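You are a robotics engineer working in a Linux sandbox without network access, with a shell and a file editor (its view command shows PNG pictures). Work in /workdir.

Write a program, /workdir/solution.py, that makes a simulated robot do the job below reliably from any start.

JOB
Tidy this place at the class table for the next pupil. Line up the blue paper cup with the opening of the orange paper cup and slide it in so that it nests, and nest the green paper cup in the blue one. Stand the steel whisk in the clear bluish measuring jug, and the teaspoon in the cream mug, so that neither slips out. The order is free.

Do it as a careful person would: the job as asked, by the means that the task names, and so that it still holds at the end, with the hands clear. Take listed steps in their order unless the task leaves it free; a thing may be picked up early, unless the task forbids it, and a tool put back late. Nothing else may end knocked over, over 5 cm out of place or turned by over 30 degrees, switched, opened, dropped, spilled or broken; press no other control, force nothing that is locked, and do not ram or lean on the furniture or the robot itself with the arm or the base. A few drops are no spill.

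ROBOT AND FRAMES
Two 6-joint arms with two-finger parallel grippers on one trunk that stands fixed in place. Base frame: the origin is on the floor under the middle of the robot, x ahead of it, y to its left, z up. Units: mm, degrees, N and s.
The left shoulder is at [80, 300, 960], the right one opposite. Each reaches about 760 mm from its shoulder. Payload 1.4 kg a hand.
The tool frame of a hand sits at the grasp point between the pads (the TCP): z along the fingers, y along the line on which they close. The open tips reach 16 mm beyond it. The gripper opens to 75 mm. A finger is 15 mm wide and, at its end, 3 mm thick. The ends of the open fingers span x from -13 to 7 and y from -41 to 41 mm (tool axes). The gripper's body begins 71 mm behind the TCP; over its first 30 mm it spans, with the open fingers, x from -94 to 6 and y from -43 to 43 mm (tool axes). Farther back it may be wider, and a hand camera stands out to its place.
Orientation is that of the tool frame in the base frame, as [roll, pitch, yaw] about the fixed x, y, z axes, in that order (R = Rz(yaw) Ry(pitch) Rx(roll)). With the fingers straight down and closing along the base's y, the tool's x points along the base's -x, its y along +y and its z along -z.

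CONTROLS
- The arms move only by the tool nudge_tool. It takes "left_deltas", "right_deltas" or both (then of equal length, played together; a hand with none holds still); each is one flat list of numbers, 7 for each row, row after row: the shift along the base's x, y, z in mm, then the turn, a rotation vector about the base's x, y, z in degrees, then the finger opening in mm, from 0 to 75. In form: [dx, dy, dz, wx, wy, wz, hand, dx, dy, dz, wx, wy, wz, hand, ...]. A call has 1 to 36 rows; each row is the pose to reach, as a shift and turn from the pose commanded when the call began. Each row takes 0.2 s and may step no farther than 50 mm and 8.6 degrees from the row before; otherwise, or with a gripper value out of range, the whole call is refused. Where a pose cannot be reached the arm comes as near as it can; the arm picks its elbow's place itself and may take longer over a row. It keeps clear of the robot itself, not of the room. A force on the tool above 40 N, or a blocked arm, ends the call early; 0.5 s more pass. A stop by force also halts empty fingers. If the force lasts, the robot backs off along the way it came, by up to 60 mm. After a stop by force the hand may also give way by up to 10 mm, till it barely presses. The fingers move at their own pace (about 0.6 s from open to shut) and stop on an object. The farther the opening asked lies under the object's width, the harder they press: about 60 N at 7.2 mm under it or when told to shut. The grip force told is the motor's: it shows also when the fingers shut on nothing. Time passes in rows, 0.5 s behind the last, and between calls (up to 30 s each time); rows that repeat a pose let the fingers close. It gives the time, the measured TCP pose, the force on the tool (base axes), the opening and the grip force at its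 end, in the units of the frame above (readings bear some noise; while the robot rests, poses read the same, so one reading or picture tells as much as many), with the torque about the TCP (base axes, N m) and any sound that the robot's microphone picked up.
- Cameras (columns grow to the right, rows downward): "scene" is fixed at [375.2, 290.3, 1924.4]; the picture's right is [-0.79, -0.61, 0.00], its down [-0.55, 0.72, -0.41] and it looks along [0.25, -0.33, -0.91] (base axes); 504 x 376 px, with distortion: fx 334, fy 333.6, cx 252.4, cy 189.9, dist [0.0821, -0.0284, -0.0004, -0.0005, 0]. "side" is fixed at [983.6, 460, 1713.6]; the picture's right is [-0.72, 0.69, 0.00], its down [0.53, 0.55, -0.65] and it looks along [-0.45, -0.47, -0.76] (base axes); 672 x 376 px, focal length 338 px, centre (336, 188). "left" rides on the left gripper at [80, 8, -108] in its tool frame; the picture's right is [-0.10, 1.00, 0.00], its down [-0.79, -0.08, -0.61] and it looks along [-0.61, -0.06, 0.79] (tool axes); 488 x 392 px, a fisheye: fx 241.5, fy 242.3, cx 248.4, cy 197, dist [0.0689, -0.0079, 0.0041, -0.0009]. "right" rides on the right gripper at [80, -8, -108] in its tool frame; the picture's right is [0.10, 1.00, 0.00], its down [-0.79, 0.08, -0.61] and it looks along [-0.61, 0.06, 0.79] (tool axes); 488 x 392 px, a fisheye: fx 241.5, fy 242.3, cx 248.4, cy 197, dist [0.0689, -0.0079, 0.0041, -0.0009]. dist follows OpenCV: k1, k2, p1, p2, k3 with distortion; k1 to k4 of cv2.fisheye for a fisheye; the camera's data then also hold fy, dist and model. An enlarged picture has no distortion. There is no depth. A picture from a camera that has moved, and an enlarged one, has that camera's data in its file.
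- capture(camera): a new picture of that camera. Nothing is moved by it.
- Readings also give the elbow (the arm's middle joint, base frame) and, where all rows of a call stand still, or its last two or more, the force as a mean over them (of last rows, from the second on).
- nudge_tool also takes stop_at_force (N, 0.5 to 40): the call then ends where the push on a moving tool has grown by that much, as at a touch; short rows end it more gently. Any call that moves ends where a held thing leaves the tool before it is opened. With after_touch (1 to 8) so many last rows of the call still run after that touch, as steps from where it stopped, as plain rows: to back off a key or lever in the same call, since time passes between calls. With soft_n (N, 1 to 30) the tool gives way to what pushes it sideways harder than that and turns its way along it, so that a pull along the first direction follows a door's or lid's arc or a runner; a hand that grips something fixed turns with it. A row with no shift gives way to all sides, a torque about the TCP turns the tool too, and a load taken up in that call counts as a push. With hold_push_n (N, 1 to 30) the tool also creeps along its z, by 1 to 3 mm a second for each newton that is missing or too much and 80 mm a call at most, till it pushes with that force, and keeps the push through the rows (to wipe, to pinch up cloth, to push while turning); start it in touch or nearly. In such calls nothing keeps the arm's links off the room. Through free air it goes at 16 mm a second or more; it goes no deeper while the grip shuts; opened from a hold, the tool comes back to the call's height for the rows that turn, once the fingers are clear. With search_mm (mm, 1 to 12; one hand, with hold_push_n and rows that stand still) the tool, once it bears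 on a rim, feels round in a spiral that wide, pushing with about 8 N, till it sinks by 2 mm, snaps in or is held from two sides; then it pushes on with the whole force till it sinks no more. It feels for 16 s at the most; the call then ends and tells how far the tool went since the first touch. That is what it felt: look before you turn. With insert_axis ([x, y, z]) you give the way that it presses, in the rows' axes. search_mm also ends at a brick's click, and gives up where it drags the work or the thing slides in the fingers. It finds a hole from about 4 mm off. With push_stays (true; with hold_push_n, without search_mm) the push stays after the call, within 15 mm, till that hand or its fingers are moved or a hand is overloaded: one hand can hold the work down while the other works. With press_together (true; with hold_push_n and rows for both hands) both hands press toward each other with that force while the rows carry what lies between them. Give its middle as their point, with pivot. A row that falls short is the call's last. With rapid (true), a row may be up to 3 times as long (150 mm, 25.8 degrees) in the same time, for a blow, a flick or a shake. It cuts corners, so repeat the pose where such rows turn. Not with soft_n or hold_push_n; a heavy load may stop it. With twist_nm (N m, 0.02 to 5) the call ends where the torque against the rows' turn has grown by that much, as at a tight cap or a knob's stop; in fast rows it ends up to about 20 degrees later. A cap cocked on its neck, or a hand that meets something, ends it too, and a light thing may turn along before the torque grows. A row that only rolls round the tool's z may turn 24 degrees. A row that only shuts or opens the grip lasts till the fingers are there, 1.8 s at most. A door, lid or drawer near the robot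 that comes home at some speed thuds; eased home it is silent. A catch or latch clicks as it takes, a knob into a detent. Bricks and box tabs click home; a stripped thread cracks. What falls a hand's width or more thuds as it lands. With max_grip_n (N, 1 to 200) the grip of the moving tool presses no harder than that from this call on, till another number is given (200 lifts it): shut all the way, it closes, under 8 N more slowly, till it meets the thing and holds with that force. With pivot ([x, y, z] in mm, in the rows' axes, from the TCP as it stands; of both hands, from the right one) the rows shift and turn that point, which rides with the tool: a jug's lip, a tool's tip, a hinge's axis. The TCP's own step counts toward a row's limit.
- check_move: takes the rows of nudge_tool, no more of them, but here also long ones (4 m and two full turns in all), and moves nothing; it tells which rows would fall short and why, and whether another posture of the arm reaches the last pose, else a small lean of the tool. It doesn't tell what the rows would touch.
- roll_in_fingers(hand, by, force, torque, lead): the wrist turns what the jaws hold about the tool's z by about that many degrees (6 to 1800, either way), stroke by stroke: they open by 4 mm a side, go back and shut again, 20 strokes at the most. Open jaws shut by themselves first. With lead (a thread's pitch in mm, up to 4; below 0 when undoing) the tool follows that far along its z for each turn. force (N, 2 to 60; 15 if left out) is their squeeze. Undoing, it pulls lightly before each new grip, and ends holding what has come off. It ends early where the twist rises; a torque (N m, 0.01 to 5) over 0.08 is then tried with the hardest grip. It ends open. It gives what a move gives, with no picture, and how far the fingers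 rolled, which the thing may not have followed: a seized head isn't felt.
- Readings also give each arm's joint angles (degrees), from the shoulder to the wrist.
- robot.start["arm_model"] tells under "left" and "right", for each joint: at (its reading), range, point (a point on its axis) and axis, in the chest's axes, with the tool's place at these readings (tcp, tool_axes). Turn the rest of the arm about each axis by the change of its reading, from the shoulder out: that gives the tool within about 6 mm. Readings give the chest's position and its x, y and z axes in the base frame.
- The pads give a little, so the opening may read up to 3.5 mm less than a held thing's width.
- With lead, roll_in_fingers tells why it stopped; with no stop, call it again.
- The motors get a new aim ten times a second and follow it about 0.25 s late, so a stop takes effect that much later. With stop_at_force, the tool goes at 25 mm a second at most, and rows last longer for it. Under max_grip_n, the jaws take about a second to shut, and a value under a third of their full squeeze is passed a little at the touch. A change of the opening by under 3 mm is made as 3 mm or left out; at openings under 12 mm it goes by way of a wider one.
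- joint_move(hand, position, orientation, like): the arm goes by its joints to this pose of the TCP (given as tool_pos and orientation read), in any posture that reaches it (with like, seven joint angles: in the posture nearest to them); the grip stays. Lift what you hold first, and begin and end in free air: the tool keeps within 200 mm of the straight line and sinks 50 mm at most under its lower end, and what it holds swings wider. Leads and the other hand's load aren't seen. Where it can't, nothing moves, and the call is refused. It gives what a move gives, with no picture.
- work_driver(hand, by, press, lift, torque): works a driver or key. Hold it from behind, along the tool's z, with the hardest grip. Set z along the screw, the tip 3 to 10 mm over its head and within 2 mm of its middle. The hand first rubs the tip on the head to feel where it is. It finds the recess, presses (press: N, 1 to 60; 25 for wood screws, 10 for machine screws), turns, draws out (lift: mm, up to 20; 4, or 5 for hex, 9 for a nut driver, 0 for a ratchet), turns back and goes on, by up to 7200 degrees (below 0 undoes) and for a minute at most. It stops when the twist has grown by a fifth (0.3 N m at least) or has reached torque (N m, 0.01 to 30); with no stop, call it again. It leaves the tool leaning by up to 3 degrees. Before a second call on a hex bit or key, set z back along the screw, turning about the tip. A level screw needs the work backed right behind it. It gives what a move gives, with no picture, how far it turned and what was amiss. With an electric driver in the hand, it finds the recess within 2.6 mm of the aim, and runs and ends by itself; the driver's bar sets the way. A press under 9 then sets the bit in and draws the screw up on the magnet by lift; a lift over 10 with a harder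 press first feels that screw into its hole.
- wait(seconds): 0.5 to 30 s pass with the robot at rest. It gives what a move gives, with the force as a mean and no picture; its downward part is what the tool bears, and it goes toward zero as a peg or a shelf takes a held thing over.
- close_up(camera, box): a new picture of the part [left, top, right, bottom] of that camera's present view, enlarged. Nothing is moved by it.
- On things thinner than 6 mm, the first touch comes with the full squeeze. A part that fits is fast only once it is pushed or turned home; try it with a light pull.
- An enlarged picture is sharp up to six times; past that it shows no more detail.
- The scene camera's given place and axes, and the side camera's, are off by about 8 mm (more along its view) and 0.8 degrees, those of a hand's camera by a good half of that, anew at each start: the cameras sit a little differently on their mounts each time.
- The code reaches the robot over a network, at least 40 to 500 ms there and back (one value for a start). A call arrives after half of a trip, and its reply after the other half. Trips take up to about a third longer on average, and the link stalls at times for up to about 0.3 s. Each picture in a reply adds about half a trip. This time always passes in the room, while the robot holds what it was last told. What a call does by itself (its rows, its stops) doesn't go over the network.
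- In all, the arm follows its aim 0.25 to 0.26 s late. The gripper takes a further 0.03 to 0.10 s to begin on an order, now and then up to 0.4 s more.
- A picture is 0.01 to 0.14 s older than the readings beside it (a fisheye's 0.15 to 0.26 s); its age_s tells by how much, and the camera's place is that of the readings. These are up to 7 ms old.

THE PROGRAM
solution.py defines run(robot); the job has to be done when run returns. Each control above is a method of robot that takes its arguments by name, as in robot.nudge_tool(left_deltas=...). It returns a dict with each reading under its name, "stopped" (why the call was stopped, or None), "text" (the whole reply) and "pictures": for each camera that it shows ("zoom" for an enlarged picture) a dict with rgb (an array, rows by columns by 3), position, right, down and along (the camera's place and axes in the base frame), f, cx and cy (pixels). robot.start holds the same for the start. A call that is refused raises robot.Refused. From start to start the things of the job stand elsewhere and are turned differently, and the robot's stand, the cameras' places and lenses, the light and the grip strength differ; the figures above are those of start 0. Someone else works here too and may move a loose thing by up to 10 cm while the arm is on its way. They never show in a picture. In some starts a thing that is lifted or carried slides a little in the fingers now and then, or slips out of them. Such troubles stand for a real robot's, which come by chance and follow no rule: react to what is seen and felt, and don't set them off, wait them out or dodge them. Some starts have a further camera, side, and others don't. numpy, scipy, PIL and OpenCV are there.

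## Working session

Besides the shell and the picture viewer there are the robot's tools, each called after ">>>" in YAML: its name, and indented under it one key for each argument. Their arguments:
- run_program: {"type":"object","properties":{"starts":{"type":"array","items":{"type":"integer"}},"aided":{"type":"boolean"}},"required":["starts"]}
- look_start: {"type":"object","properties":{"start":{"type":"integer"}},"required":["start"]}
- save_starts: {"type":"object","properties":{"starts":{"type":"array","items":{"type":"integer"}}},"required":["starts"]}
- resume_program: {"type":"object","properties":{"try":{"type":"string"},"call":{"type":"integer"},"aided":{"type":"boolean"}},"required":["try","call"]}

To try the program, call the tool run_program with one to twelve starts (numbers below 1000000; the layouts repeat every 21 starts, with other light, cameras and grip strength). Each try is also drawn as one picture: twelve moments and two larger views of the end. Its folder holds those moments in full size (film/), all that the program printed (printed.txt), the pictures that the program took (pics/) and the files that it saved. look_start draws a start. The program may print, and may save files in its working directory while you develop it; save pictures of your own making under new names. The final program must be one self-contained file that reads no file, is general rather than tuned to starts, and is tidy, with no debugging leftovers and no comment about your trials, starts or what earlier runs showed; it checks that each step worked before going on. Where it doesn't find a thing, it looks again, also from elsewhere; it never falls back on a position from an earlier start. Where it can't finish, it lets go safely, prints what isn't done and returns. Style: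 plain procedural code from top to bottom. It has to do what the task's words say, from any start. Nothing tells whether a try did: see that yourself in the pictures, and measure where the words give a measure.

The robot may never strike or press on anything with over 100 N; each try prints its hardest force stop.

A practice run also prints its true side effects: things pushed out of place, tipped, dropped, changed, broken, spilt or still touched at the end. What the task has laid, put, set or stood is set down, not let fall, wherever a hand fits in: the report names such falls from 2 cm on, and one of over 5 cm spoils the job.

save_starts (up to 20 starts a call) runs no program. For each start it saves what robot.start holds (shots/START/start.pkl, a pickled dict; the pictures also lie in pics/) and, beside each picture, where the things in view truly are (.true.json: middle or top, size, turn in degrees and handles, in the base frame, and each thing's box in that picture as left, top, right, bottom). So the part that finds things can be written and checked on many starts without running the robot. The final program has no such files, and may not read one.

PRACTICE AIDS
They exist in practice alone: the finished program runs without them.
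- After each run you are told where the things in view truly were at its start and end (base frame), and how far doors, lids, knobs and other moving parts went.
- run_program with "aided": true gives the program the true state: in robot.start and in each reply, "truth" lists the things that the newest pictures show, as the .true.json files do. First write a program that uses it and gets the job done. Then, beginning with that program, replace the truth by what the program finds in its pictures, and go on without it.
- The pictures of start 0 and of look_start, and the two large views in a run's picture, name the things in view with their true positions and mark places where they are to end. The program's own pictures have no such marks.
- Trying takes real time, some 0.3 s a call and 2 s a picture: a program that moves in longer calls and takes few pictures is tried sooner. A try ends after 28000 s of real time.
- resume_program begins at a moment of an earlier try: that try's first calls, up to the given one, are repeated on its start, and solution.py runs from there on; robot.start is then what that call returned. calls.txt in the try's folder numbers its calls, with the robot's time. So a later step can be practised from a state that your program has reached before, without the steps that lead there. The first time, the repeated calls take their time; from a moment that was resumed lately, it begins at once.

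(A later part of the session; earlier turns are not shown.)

View /workdir/v/a.jpg

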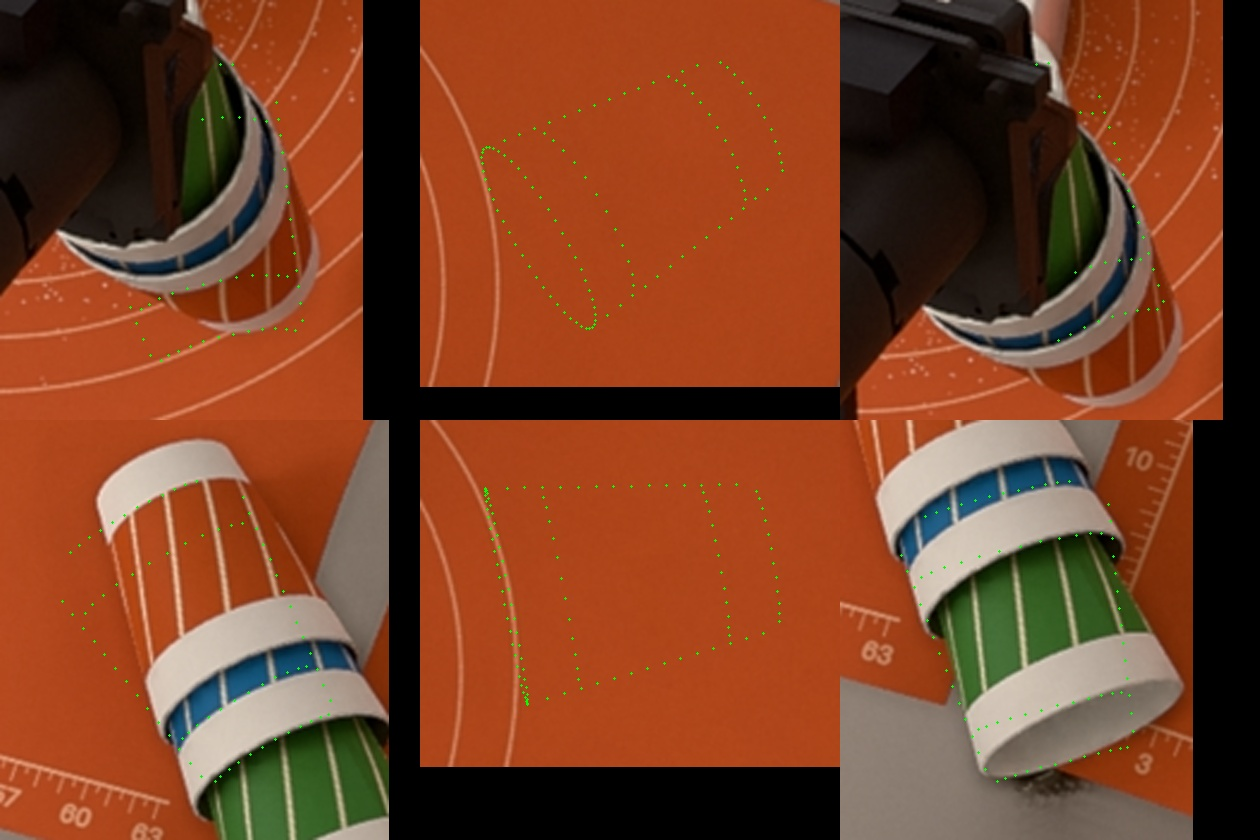

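```bash
cd /workdir; wc -l src/*.py; cat mk.sh; cat lg.sh; cat src/10_geom.py
```

```text
  170 src/10_geom.py
  191 src/20_arm.py
  248 src/30_calib.py
  347 src/40_find.py
  303 src/50_plan.py
  383 src/60_tasks.py
   54 src/90_run.py
   39 src/base0.py
   52 src/cam0.py
   74 src/devwrap.py
   26 src/exp1.py
   29 src/exp2.py
   10 src/exp3.py
   12 src/exp4.py
    9 src/exp5.py
   17 src/exp6.py
   22 src/exp7.py
   21 src/exp8.py
   51 src/kin0.py
 2058 total
#!/bin/bash
# mk.sh expfile : dev build
cd /workdir; cat src/[1-8]0_*.py $1 src/devwrap.py > solution.py
#!/bin/bash
# lg.sh RUN [pattern-to-drop]: compact log
grep -v '^    ~.*located' runs/$1/log.txt | sed -E 's/\[[-0-9. ]*\] \[[-0-9. ]*\] T/T/; s/\[[-0-9. ]*\] \[[-0-9. ]*\] *$//; s/ +/ /g; s/\[ /[/g; s/ \]/]/g; s/clutter .*//' | cut -c1-150
"""Nest three paper cups, stand a whisk in a jug and a teaspoon in a mug.

The program first calibrates the arms against the overhead camera by matching hand
camera pictures to a map of the table. It then finds each thing by its shape, plans
reachable and collision-free moves, looks again just before each grasp and release,
and checks the result of every step. Lengths are in mm and angles in degrees.
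"""
from itertools import permutations, product
from types import SimpleNamespace

import cv2
import numpy as np
from scipy.optimize import least_squares

UP = np.array([0.0, 0.0, 1.0])
HANDS = ("left", "right")
SIDE = {"left": 1, "right": -1}

# What goes into what, in the order of work; the light, tall stack of cups is finished last.
STEPS = (("blue cup", "orange cup"), ("teaspoon", "mug"), ("whisk", "jug"), ("green cup", "blue cup"))
NAMES = ("blue cup", "orange cup", "green cup", "jug", "mug", "whisk", "teaspoon")

# The table top and the part of it that is searched (x from, x to, y from, y to).
TABLE = 851.0
AREA = (230, 960, -640, 640)


# ---------------------------------------------------------------- geometry

def first_of(items):
    return items[0]


def unit(v):
    return np.asarray(v, float) / max(np.linalg.norm(v), 1e-9)


def cross(a, b):
    return np.array([a[1] * b[2] - a[2] * b[1], a[2] * b[0] - a[0] * b[2], a[0] * b[1] - a[1] * b[0]])


def turn(vector):
    """Rotation matrix of a rotation vector."""
    return cv2.Rodrigues(np.radians(np.asarray(vector, float)))[0]


def turn_of(matrix):
    """Rotation vector of a rotation matrix."""
    return np.degrees(cv2.Rodrigues(matrix)[0].ravel())


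def heading(azimuth):
    return np.array([np.cos(np.radians(azimuth)), np.sin(np.radians(azimuth)), 0.0])


def azimuth_of(v):
    return np.degrees(np.arctan2(v[1], v[0]))


def angle_between(a, b):
    return np.degrees(np.arccos(np.clip(unit(a) @ unit(b), -1, 1)))


def aim(azimuth, pitch, roll=0.0):
    """Tool axes with the fingers toward the azimuth, pitched down from level."""
    y = heading(azimuth + 90)
    z = turn(y * pitch) @ heading(azimuth)
    return np.column_stack([cross(y, z), y, z]) @ turn([0, 0, roll])


def blend(a, b, share):
    """The pose that lies the given share of the way from pose a to pose b."""
    return a[0] + (b[0] - a[0]) * share, turn(turn_of(b[1] @ a[1].T) * share) @ a[1]


def blur(image, sigma):
    return cv2.GaussianBlur(image, (0, 0), sigma)


def disc(radius):
    return cv2.getStructuringElement(cv2.MORPH_ELLIPSE, (2 * radius + 1, 2 * radius + 1))


# ---------------------------------------------------------------- cameras

def picture_of(reply):
    return with_axes(next(iter(reply["pictures"].values())))


def with_axes(picture):
    u, _, vt = np.linalg.svd(np.column_stack([picture["right"], picture["down"], picture["along"]]))
    return dict(picture, position=np.asarray(picture["position"], float), axes=u @ vt)


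def shifted(camera, error):
    """The camera turned by error[:3] and moved by error[3:]."""
    return dict(camera, axes=turn(error[:3]) @ camera["axes"], position=camera["position"] + error[3:])


def project(camera, points):
    """Pixels of points of the base frame."""
    local = (np.asarray(points, float) - camera["position"]) @ camera["axes"]
    x, y, z = local[..., 0], local[..., 1], local[..., 2]
    if camera.get("model") == "fisheye":
        r = np.maximum(np.hypot(x, y), 1e-9)
        angle = np.minimum(np.arctan2(r, z), 1.6)
        gain = angle * fisheye_gain(camera, angle) / r
        x, y = x * gain, y * gain
    else:
        x, y = x / np.maximum(z, 1), y / np.maximum(z, 1)
        if camera.get("model") == "radial":
            x, y = distort(camera, x, y)
    return np.stack([camera["cx"] + camera["f"] * x, camera["cy"] + camera.get("fy", camera["f"]) * y], -1)


def fisheye_gain(camera, angle):
    k, a2 = camera["dist"], angle * angle
    return 1 + a2 * (k[0] + a2 * (k[1] + a2 * (k[2] + a2 * k[3])))


def distort(camera, x, y):
    k1, k2, p1, p2, k3 = camera["dist"]
    r2 = np.minimum(x * x + y * y, 2)
    gain = 1 + r2 * (k1 + r2 * (k2 + r2 * k3))
    return (x * gain + 2 * p1 * x * y + p2 * (r2 + 2 * x * x),
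            y * gain + 2 * p2 * x * y + p1 * (r2 + 2 * y * y))


def sight_lines(camera, pixels):
    """Directions (base frame) through pixels of a fisheye or an undistorted picture."""
    x = (pixels[..., 0] - camera["cx"]) / camera["f"]
    y = (pixels[..., 1] - camera["cy"]) / camera.get("fy", camera["f"])
    z = np.ones_like(x)
    if camera.get("model") == "fisheye":
        r = angle = np.maximum(np.hypot(x, y), 1e-9)
        for _ in range(6):
            angle = r / fisheye_gain(camera, angle)
        z = r / np.tan(angle)
    lines = np.stack([x, y, z], -1)
    return lines / np.linalg.norm(lines, axis=-1, keepdims=True) @ camera["axes"].T


def on_level(origin, lines, height):
    """Where sight lines meet the level plane at this height."""
    return origin + lines * ((height - origin[2]) / np.minimum(lines[..., 2:], -0.01))


def pixel_grid(camera):
    rows, columns = camera["rgb"].shape[:2]
    return np.stack(np.meshgrid(np.arange(columns), np.arange(rows)), -1).astype(float)


def level_grid(box, height, step=1.0):
    """Points of a level plane; rows run along x and columns along y."""
    x, y = np.meshgrid(np.arange(box[0], box[1], step), np.arange(box[2], box[3], step), indexing="ij")
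    return np.stack([x, y, np.full_like(x, height)], -1)


def sample(camera, points, image):
    """Values of an image of this camera at a 2-d array of points, and which are in view."""
    pixels = project(camera, points).astype(np.float32)
    u, v = pixels[..., 0], pixels[..., 1]
    inside = (u >= 0) & (u <= image.shape[1] - 1) & (v >= 0) & (v <= image.shape[0] - 1)
    return cv2.remap(image, u, v, cv2.INTER_LINEAR, borderMode=cv2.BORDER_REPLICATE), inside


def paleness(rgb):
    """Near 1 for white and grey, near 0.3 for the orange mats, whatever the brightness."""
    rgb = rgb.astype(np.float32) + 8
    return (rgb[..., 1] + rgb[..., 2]) / (2 * rgb[..., 0])
```

```bash
cd /workdir; cat src/20_arm.py src/30_calib.py
```

```text
# ---------------------------------------------------------------- arm model

# Link lengths, the forearm's fixed bend and the TCP's place beside and beyond the wrist.
HIP, UPPER_ARM, FOREARM, WRIST, BEND = 20.0, 264.0, 252.3, 74.0, 13.77
TCP_ASIDE, TCP_BEYOND = 44.0, 166.3
JOINTS = [0, 1, 3, 4, 5, 6]
# How far each joint gives under gravity, in degrees per metre of lever.
SAG = np.array([0.0, 2.2, 2.0, 3.9, 10.6, 0.0])
# How far each joint trails its command through friction, in degrees.
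FRICTION = np.array([0.22, 0.72, 0.48, 0.48, 0.37, 0.3])
# Expected size of an arm's errors: joint offsets, base turn and shift, camera turn and shift.
ARM_SPREAD = np.array([0.5, 0.8, 1.0, 4, 1.5, 2.5] + [0.4, 1.0, 0.3, 15, 5, 5] + [0.45] * 3 + [5] * 3)


def describe_arm(start, hand):
    model = start["arm_model"][hand]
    base = np.array(model["point"][0]) * [1, 1, 0] + start["chest position"]
    camera = with_axes(start["pictures"][hand])
    position, axes = read_pose(start, hand)
    limits = np.array(model["range"], float)[JOINTS]
    limits[2, 0] = BEND + 8
    return SimpleNamespace(
        hand=hand, side=SIDE[hand], base=base, limits=limits, error=np.zeros(18), drift=np.zeros(3),
        lens=((camera["position"] - position) @ axes, axes.T @ camera["axes"]),
        command=(position, axes), grip=75.0, tips=None, held=None)


def read_pose(reading, hand):
    roll, pitch, yaw = reading[hand + "_orientation"]
    axes = turn([0, 0, yaw]) @ turn([0, pitch, 0]) @ turn([roll, 0, 0])
    return np.array(reading[hand + "_tool_pos"], float), axes


def ideal_chain(arm, q):
    """Shoulder, elbow, wrist, wrist crossing and TCP, and the tool's axes, of a faultless arm."""
    out = heading(-arm.side * q[0])
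    angles = np.radians([q[1], q[1] + q[2] - BEND, q[1] + q[2] + q[3], q[1] + q[2] + q[3] + 90])
    upper, fore, link, x0 = np.outer(np.sin(angles), out) + np.outer(np.cos(angles), UP)
    swing, roll = np.radians([arm.side * (q[4] - 90), -arm.side * q[5]])
    z = link * np.cos(swing) + cross(UP, out) * np.sin(swing)
    x = x0 * np.cos(roll) + cross(z, x0) * np.sin(roll)
    links = [arm.base + HIP * out, UPPER_ARM * upper, FOREARM * fore, WRIST * link, TCP_ASIDE * x + TCP_BEYOND * z]
    return np.cumsum(links, 0), np.column_stack([x, cross(z, x), z])


def ideal_joints(arm, position, axes):
    """Joint angles of a faultless arm for a pose; out of reach shows as a straight elbow."""
    x, z = axes[:, 0], axes[:, 2]
    centre = position - TCP_ASIDE * x - TCP_BEYOND * z - arm.base
    azimuth = azimuth_of(centre)
    out = heading(azimuth)
    link = np.arctan2(z @ out, z[2]) % (2 * np.pi)
    swing = np.arcsin(np.clip(z @ cross(UP, out), -1, 1))
    reach, rise = centre @ out - HIP - WRIST * np.sin(link), centre[2] - WRIST * np.cos(link)
    cosine = (reach ** 2 + rise ** 2 - UPPER_ARM ** 2 - FOREARM ** 2) / (2 * UPPER_ARM * FOREARM)
    elbow = np.arccos(np.clip(cosine, -1, 1))
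    shoulder = np.arctan2(reach, rise) - np.arctan2(FOREARM * np.sin(elbow), UPPER_ARM + FOREARM * np.cos(elbow))
    x0 = out * np.cos(link) - UP * np.sin(link)
    roll = np.arctan2(x @ cross(z, x0), x @ x0)
    shoulder, elbow, link, swing, roll = np.degrees([shoulder, elbow, link, swing, roll])
    return np.array([-arm.side * azimuth, shoulder, elbow + BEND, link - shoulder - elbow - BEND,
                     90 + arm.side * swing, -arm.side * roll])


def joint_slip(arm, q):
    """True joint angles less those that the motors read."""
    (shoulder, elbow, wrist, centre, _), axes = ideal_chain(arm, q)
    out, load = heading(-arm.side * q[0]), axes @ [54.0, 0, 70]
    swing_axis = arm.side * cross(unit(centre - wrist), cross(UP, out))
    levers = np.array([0, (centre - shoulder) @ out, (centre - elbow) @ out, (centre + load - wrist) @ out,
                       cross(UP, load) @ swing_axis, 0]) / 1000
    return arm.error[:6] + SAG * levers


def chain(arm, q):
    """Like ideal_chain, for true joint angles on the arm's true base; the drift is the error last seen nearby."""
    points, axes = ideal_chain(arm, q)
    tilt = turn(arm.error[6:9])
    return (points - arm.base) @ tilt.T + arm.base + arm.error[9:12] + arm.drift, tilt @ axes


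def pose_at(arm, q):
    points, axes = chain(arm, q)
    return points[-1], axes


def joints_for(arm, pose):
    """True joint angles for a true pose."""
    tilt = turn(arm.error[6:9])
    return ideal_joints(arm, (pose[0] - arm.base - arm.error[9:12] - arm.drift) @ tilt + arm.base, tilt.T @ pose[1])


def true_joints(arm, pose_read):
    q = ideal_joints(arm, *pose_read)
    return q + joint_slip(arm, q)


def pose_to_command(arm, q):
    points, axes = ideal_chain(arm, q - joint_slip(arm, q - arm.error[:6]))
    return points[-1], axes


def joint_room(arm, q):
    """Degrees left to the nearest joint limit."""
    q = q - arm.error[:6]
    return min((q - arm.limits[:, 0]).min(), (arm.limits[:, 1] - q).min())


def camera_on(arm, pose, picture):
    """The picture's camera as it truly sits on a hand at this pose."""
    return dict(picture, arm=arm, position=pose[0] + pose[1] @ (arm.lens[0] + arm.error[15:18]),
                axes=pose[1] @ turn(arm.error[12:15]) @ arm.lens[1])


def true_camera(arm, picture):
    axes = picture["axes"] @ arm.lens[1].T
    q = true_joints(arm, (picture["position"] - axes @ arm.lens[0], axes))
    return camera_on(arm, pose_at(arm, q), picture)


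# ---------------------------------------------------------------- moving

def joints_now(s, arm):
    return true_joints(arm, read_pose(s.reading, arm.hand))


def pose_now(s, arm):
    return pose_at(arm, joints_now(s, arm))


def send(s, arm, poses, **options):
    """Command these poses, one a row; gives the reason of a stop, if there was one."""
    for first in range(0, len(poses), 18):
        rows, (position, axes) = poses[first:first + 18], arm.command
        flat = [float(v) for p, r in rows for v in (*(p - position), *turn_of(r @ axes.T), arm.grip)]
        try:
            s.reading = s.robot.nudge_tool(**{arm.hand + "_deltas": flat}, **options)
        except s.robot.Refused as refusal:
            log('  REFUSED', refusal) #DBG
            return f"refused: {refusal}"
        if s.reading["stopped"]:
            arm.command = read_pose(s.reading, arm.hand)
            return s.reading["stopped"]
        arm.command = rows[-1]
    return None


def follow(s, arm, postures, pace=40.0, urge=1.0):
    """Go through these postures by the joints, at about pace mm a row, leading each joint by its friction."""
    fine = []
    for a, b in zip([joints_now(s, arm)] + postures, postures):
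        lead = urge * FRICTION * np.tanh((b - a) / 0.25)
        lead[2] = max(lead[2], BEND + 4 - b[2] + arm.error[2])
        fine += [pose_to_command(arm, q + lead) for q in np.linspace(a, b, 2 + int(np.abs(b - a).max() / 0.4))[1:]]
    fine = [blend(arm.command, fine[0], share) for share in np.linspace(0, 1, 12)] + fine
    poses = [arm.command]
    for last, pose in zip(fine, fine[1:]):
        if (np.linalg.norm(pose[0] - poses[-1][0]) > pace
                or np.linalg.norm(turn_of(pose[1] @ poses[-1][1].T)) > min(pace / 4, 8)):
            poses.append(last)
        if np.linalg.norm(pose[0] - poses[-1][0]) > 48 or np.linalg.norm(turn_of(pose[1] @ poses[-1][1].T)) > 8.4:
            poses.append(blend(last, pose, 0.5))
    return send(s, arm, poses[1:] + [fine[-1]] * 2)


def miss(s, arm, q):
    """How far the hand is from where this posture would have it."""
    return np.linalg.norm(pose_at(arm, q)[0] - pose_now(s, arm)[0])


def reach(s, arm, q, pace, within):
    """Go to a posture, and urge the joints on where they have stuck short of it."""
    stopped = follow(s, arm, [q], pace)
    for urge in (1.2, 1.5):
        if not stopped and miss(s, arm, q) > within:
            stopped = follow(s, arm, [q], pace, urge)
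    return stopped


def set_grip(s, arm, opening, **options):
    arm.grip = float(opening)
    send(s, arm, [arm.command] * 3, **options)
    return s.reading[arm.hand + "_grip_width"]


def relax(s, arm, sink=0.0):
    """Command the hand to where it is, so that it neither presses nor springs when it lets go."""
    position, axes = read_pose(s.reading, arm.hand)
    send(s, arm, [blend(arm.command, (position - UP * sink, axes), share) for share in (0.25, 0.5, 0.75, 1)])


# ---------------------------------------------------------------- calibration

SCENE_SPREAD = np.array([0.5, 0.5, 0.3, 5, 5, 10])
# The corner of an open fingertip that stands out in the hand camera's picture (tool axes).
FINGERTIPS = np.array([[6.5, -39.2, 16.3], [6.5, 39.2, 16.3]])
# Views of the table for the left hand (x, y, z, azimuth, pitch, roll); the right mirrors them.
CALIBRATION_VIEWS = [
    (440, 170, 1080, -20, 65, 0), (480, 230, 1075, -10, 60, 80), (660, 160, 1075, -5, 28, 85),
    (610, 130, 1070, -15, 42, 0), (470, 0, 1075, -25, 45, -80), (400, 60, 1075, -65, 50, -15)]
PARKED = np.array([-62.0, -12, 82, 72, 90, 0])


def scene_camera(s, picture):
    return shifted(picture, s.scene_error)


def zoom(s, middle, width, height):
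    """An enlarged part of the overhead picture, as it is taken (uncorrected)."""
    rows, columns = s.scene["rgb"].shape[:2]
    width, height = min(width, columns), min(height, rows)
    left, top = np.clip(middle[0] - width / 2, 0, columns - width), np.clip(middle[1] - height / 2, 0, rows - height)
    return picture_of(s.robot.close_up(camera="scene", box=[int(v) for v in (left, top, left + width, top + height)]))


def photograph_table(s):
    """Overlapping overhead pictures of the work area, at about a pixel per millimetre."""
    rows, columns = s.scene["rgb"].shape[:2]
    pixels = project(s.scene, level_grid((AREA[0] + 80, AREA[1] - 80, AREA[2] + 120, AREA[3] - 120), TABLE, 25))
    pixels = pixels[(pixels > 0).all(-1) & (pixels < [columns, rows]).all(-1)]
    size = np.array([columns, rows]) * s.scene["f"] / (s.scene["position"][2] - TABLE + 100)
    low, high = pixels.min(0), pixels.max(0)
    counts = np.maximum(np.ceil((high - low - 0.1 * size) / (0.9 * size)), 1).astype(int)
    middles = [np.linspace(a + w / 2, b - w / 2, n) for a, b, w, n in zip(low, high, size, counts)]
    return [zoom(s, middle, *size) for middle in product(*middles)
            if (np.abs(pixels - middle) < 0.42 * size).all(-1).sum() > 8]


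def mosaic(cameras, points):
    """The pictures laid over these points, with their exposures evened out, and what is covered."""
    total, weight = np.zeros(points.shape, np.float32), np.zeros(points.shape[:2], np.float32)
    for camera in cameras:
        colour, inside = sample(camera, points, camera["rgb"])
        colour, shared = colour.astype(np.float32) + 1, inside & (weight > 0)
        if shared.sum() > 500:
            colour *= np.median(total[shared] / weight[shared][:, None] / colour[shared], 0)
        share = np.minimum(cv2.distanceTransform(inside.astype(np.uint8), cv2.DIST_L2, 3), 30)
        total += colour * share[..., None]
        weight += share
    return total / np.maximum(weight, 1e-6)[..., None], weight > 0


def mat_pixels(rgb):
    return (paleness(rgb) < 0.56) & (rgb[..., 0] > 70) & (rgb[..., 1] < 0.56 * rgb[..., 0])


def map_table(s):
    """A top view of the mats' print, against which the hand cameras find their places."""
    rgb, covered = mosaic([scene_camera(s, tile) for tile in s.tiles], level_grid(AREA, TABLE))
    mats = cv2.morphologyEx((mat_pixels(rgb) & covered).astype(np.uint8), cv2.MORPH_OPEN, disc(3))
    usable = cv2.dilate(cv2.morphologyEx(mats, cv2.MORPH_CLOSE, disc(7)), disc(5)) & covered
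    wide = cv2.morphologyEx(cv2.morphologyEx(mats, cv2.MORPH_CLOSE, disc(7)), cv2.MORPH_OPEN, np.ones((70, 70)))
    rows = np.flatnonzero(wide.sum(1) > 100)
    top = np.zeros_like(mats)
    top[max(rows[0] - 60, 0):rows[-1]] = 1
    s.table = SimpleNamespace(print=blur(np.minimum(paleness(rgb), 0.75), 0.8), usable=usable.astype(np.uint8), top=top,
                              front=AREA[0] + rows[0], camera=scene_camera(s, s.scene), error=s.scene_error.copy())


def contrast(image, mask, sigma):
    """The image's detail at one scale, evened out to the same strength everywhere."""
    mask = mask.astype(np.float32)

    def mean(values, width):
        return blur(values * mask, width) / (blur(mask, width) + 1e-3)

    detail = mean(image, sigma) - mean(image, 2.5 * sigma)
    return detail / np.sqrt(mean(detail * detail, 5 * sigma) + 0.008 ** 2) * mask


def lit_pixels(picture):
    return cv2.erode((picture["rgb"].max(-1) > 60).astype(np.uint8), disc(2))


def seen_sharply(camera, points):
    """Table points that are near enough, and not seen at too flat an angle."""
    return ((points - camera["position"]) ** 2).sum(-1) < 1200 * (camera["position"][2] - TABLE)


def rough_places(s, camera, pivot, wide):
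    """The likeliest errors of a hand camera's place, by sliding its top view over the table map."""
    step, reach = 2, 30 if wide else 10
    grid = level_grid(AREA, TABLE, step)[reach:-reach, reach:-reach]
    table = contrast(cv2.resize(s.table.print, None, fx=1 / step, fy=1 / step, interpolation=cv2.INTER_AREA),
                     s.table.usable[::step, ::step], 1.2)
    image = np.dstack([np.minimum(paleness(camera["rgb"]), 0.75), lit_pixels(camera)]).astype(np.float32)
    sideways, found = unit(cross(UP, pivot - s.arms["left"].base * [1, np.sign(pivot[1]) or 1, 1])), []
    tries = product(np.arange(-10, 11, 2.5), (-2.5, 0, 2.5), (-16, 0, 16)) if wide else product((-1.5, 0, 1.5), [0], [0])
    for tilt, twist, lift in tries:
        rotation = sideways * tilt + UP * twist
        lever = camera["position"] - pivot
        error = np.r_[rotation, turn(rotation) @ lever - lever + UP * lift]
        view, inside = sample(shifted(camera, error), grid, image)
        mask = inside & (view[..., 1] > 0.9) & seen_sharply(camera, grid)
        scores = cv2.matchTemplate(table, contrast(view[..., 0], mask, 1.2), cv2.TM_CCORR)
        _, score, _, (column, row) = cv2.minMaxLoc(scores)
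        found.append((score, error + np.array([0, 0, 0, row - reach, column - reach, 0]) * step))
    return [error for _, error in sorted(found, key=lambda f: -f[0])[:3 if wide else 1]]


def match_patches(s, camera, lines, sigma):
    """Pair patches of a hand picture with the table map: pixels, table points and their weights."""
    points = on_level(camera["position"], lines @ camera["axes"].T, TABLE)
    u, v = (points[..., 1] - AREA[2]).astype(np.float32), (points[..., 0] - AREA[0]).astype(np.float32)
    mask = cv2.remap(s.table.usable, u, v, cv2.INTER_NEAREST) & lit_pixels(camera) & seen_sharply(camera, points)
    expected = contrast(cv2.remap(s.table.print, u, v, cv2.INTER_LINEAR), mask, sigma)
    seen = contrast(np.minimum(paleness(camera["rgb"]), 0.75), mask, sigma)
    core = cv2.erode(mask, disc(1))
    slope_v, slope_u = np.gradient((expected + seen) / 2) * core

    def cells(values):
        return cv2.blur(values.astype(np.float32), (21, 21))[8::16, 8::16]

    likeness = cells(expected * seen) / np.sqrt(cells(expected ** 2) * cells(seen ** 2) + 1e-3)
    keep = (likeness > (0.6 if sigma < 1.2 else 0.25)) & (cells(core) > 0.4)
    slopes = (slope_u, slope_v)
    tensor = np.stack([np.stack([cells(a * b)[keep] for a in slopes], -1) for b in slopes], -1)
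    pull = np.stack([cells(a * (expected - seen))[keep] for a in slopes], -1)
    size = np.trace(tensor, axis1=1, axis2=2)[:, None, None] + 1e-9
    tensor, pull = tensor / size + 0.01 * np.eye(2), pull / size[:, 0]
    pixels = pixel_grid(camera)[8::16, 8::16][keep] + np.linalg.solve(tensor, pull[..., None])[..., 0]
    return pixels, points[8::16, 8::16][keep], np.linalg.cholesky(tensor) * likeness[keep][:, None, None] ** 2


def patch_misfit(camera, pixels, points, weights):
    return np.einsum("ni,nij->nj", project(camera, points) - pixels, weights)


def register(s, arm, picture, wide):
    """Match a hand picture to the table map; gives the patches that agree, or None."""
    camera = true_camera(arm, picture)
    lines = sight_lines(dict(camera, axes=np.eye(3)), pixel_grid(camera))
    pivot, best = camera["position"] - camera["axes"] @ arm.lens[1].T @ arm.lens[0], None
    for error in rough_places(s, camera, pivot, wide):
        for sigma in (3, 3, 2, 2, 2, 1.3, 1.3, 0.9, 0.9):
            patches = match_patches(s, shifted(camera, error), lines, sigma)
            if len(patches[0]) < 10:
                break
            error = least_squares(
                lambda e, e0=error: np.r_[patch_misfit(shifted(camera, e), *patches).ravel(), (e - e0) / [3, 3, 3, 10, 10, 10]],
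                error, loss="soft_l1", f_scale=0.3 * sigma, max_nfev=8).x
        else:
            agree = np.linalg.norm(patch_misfit(shifted(camera, error), *patches), axis=1) < 0.5
            if agree.sum() >= 40 and (best is None or agree.sum() > len(best[0])):
                best = [part[agree] for part in patches]
    if best is None:
        return None
    lines = (best[1] - s.table.camera["position"]) @ s.table.camera["axes"]
    return SimpleNamespace(arm=arm, picture=picture, pixels=best[0], scene_lines=lines, weights=best[2])


def find_fingertips(arm, pictures):
    """Pixels of the open fingertips: the tops of the two wedges that never show the mat's colour."""
    rgb = np.array([blur(picture["rgb"].astype(np.float32), 0.6) for picture in pictures])
    redness = (rgb[..., 0] - rgb[..., 2]).max(0)
    tips = []
    for u, v in project(camera_on(arm, (np.zeros(3), np.eye(3)), pictures[0]), FINGERTIPS).astype(int):
        window = redness[v - 22:v + 36, u - 24:u + 25]
        _, labels = cv2.connectedComponents((window < 0.5 * np.percentile(window, 70)).astype(np.uint8))
        finger = np.bincount(labels[-1], minlength=2)[1:].argmax() + 1
        rows, columns = np.nonzero(labels == finger)
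        if len(rows) < 40 or rows.min() == 0 or (rows < rows.min() + 4).sum() > 30:
            return None
        top = rows < rows.min() + 2
        tips.append([u - 24 + columns[top].mean(), v - 22 + rows.min() - 0.5])
    return np.array(tips)


def view_misfit(s, view):
    scene = scene_camera(s, s.scene)
    points = on_level(scene["position"], view.scene_lines @ scene["axes"].T, TABLE)
    return patch_misfit(true_camera(view.arm, view.picture), view.pixels, points, view.weights)


def adjust(s):
    """Fit the errors of the overhead camera and of both arms to all registered views."""
    spread = np.r_[SCENE_SPREAD, ARM_SPREAD, ARM_SPREAD]

    def misfit(values):
        s.scene_error, s.arms["left"].error, s.arms["right"].error = np.split(values * spread, [6, 24])
        parts = [values] + [view_misfit(s, view).ravel() / 1.5 for view in s.views]
        for arm in s.arms.values():
            if arm.tips is not None:
                camera = camera_on(arm, (np.zeros(3), np.eye(3)), s.first[arm.hand])
                parts.append((project(camera, FINGERTIPS) - arm.tips).ravel() / 0.7)
        return np.concatenate(parts)

    start = np.r_[s.scene_error, s.arms["left"].error, s.arms["right"].error] / spread
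    misfit(least_squares(misfit, start, method="lm", max_nfev=400).x)


def parked(arm):
    return PARKED + arm.error[:6]


def raise_hand(s, arm):
    """Lift a hand straight up, tipping it no more than its reach needs, and swing it aside."""
    position, axes = pose_now(s, arm)
    sideways, path = unit(cross(position - arm.base, UP)), []
    for lift in range(20, 201, 20):
        tipped = [joints_for(arm, (position + UP * lift, turn(sideways * tip) @ axes)) for tip in range(60)]
        path += [q for q in tipped if joint_room(arm, q) > 4][:1]
    follow(s, arm, path + [parked(arm)])


def calibrate(s, arm):
    """Look at the mats from several postures and fit the arm's errors; tells whether it worked."""
    pictures = []
    for x, y, z, azimuth, pitch, roll in CALIBRATION_VIEWS:
        q = joints_for(arm, (np.array([x, y * arm.side, z]), aim(azimuth * arm.side, pitch, roll * arm.side)))
        q = np.clip(q, arm.limits[:, 0] + 3, arm.limits[:, 1] - 10)
        follow(s, arm, [q])
        pictures.append(hand_picture(s, arm))
        s.glimpses.append((arm, pictures[-1]))
        known = sum(view.arm is arm for view in s.views)
        view = register(s, arm, pictures[-1], wide=known < 1) or register(s, arm, pictures[-1], wide=True)
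        if view:
            s.views.append(view)
            adjust(s)
    arm.tips = find_fingertips(arm, pictures)
    adjust(s)
    follow(s, arm, [parked(arm)])
    return sum(view.arm is arm for view in s.views) >= 3


def hand_picture(s, arm):
    s.reading = s.robot.wait(seconds=0.5)
    return picture_of(s.robot.capture(camera=arm.hand))


def begin(robot):
    start = robot.start
    return SimpleNamespace(
        robot=robot, reading=start, scene=with_axes(start["pictures"]["scene"]), scene_error=np.zeros(6),
        first={hand: with_axes(start["pictures"][hand]) for hand in HANDS},
        arms={hand: describe_arm(start, hand) for hand in HANDS}, views=[], glimpses=[], clutter=[],
        things={name: make_thing(name.split()[-1], np.zeros(3), np.eye(3)) for name in NAMES})
```

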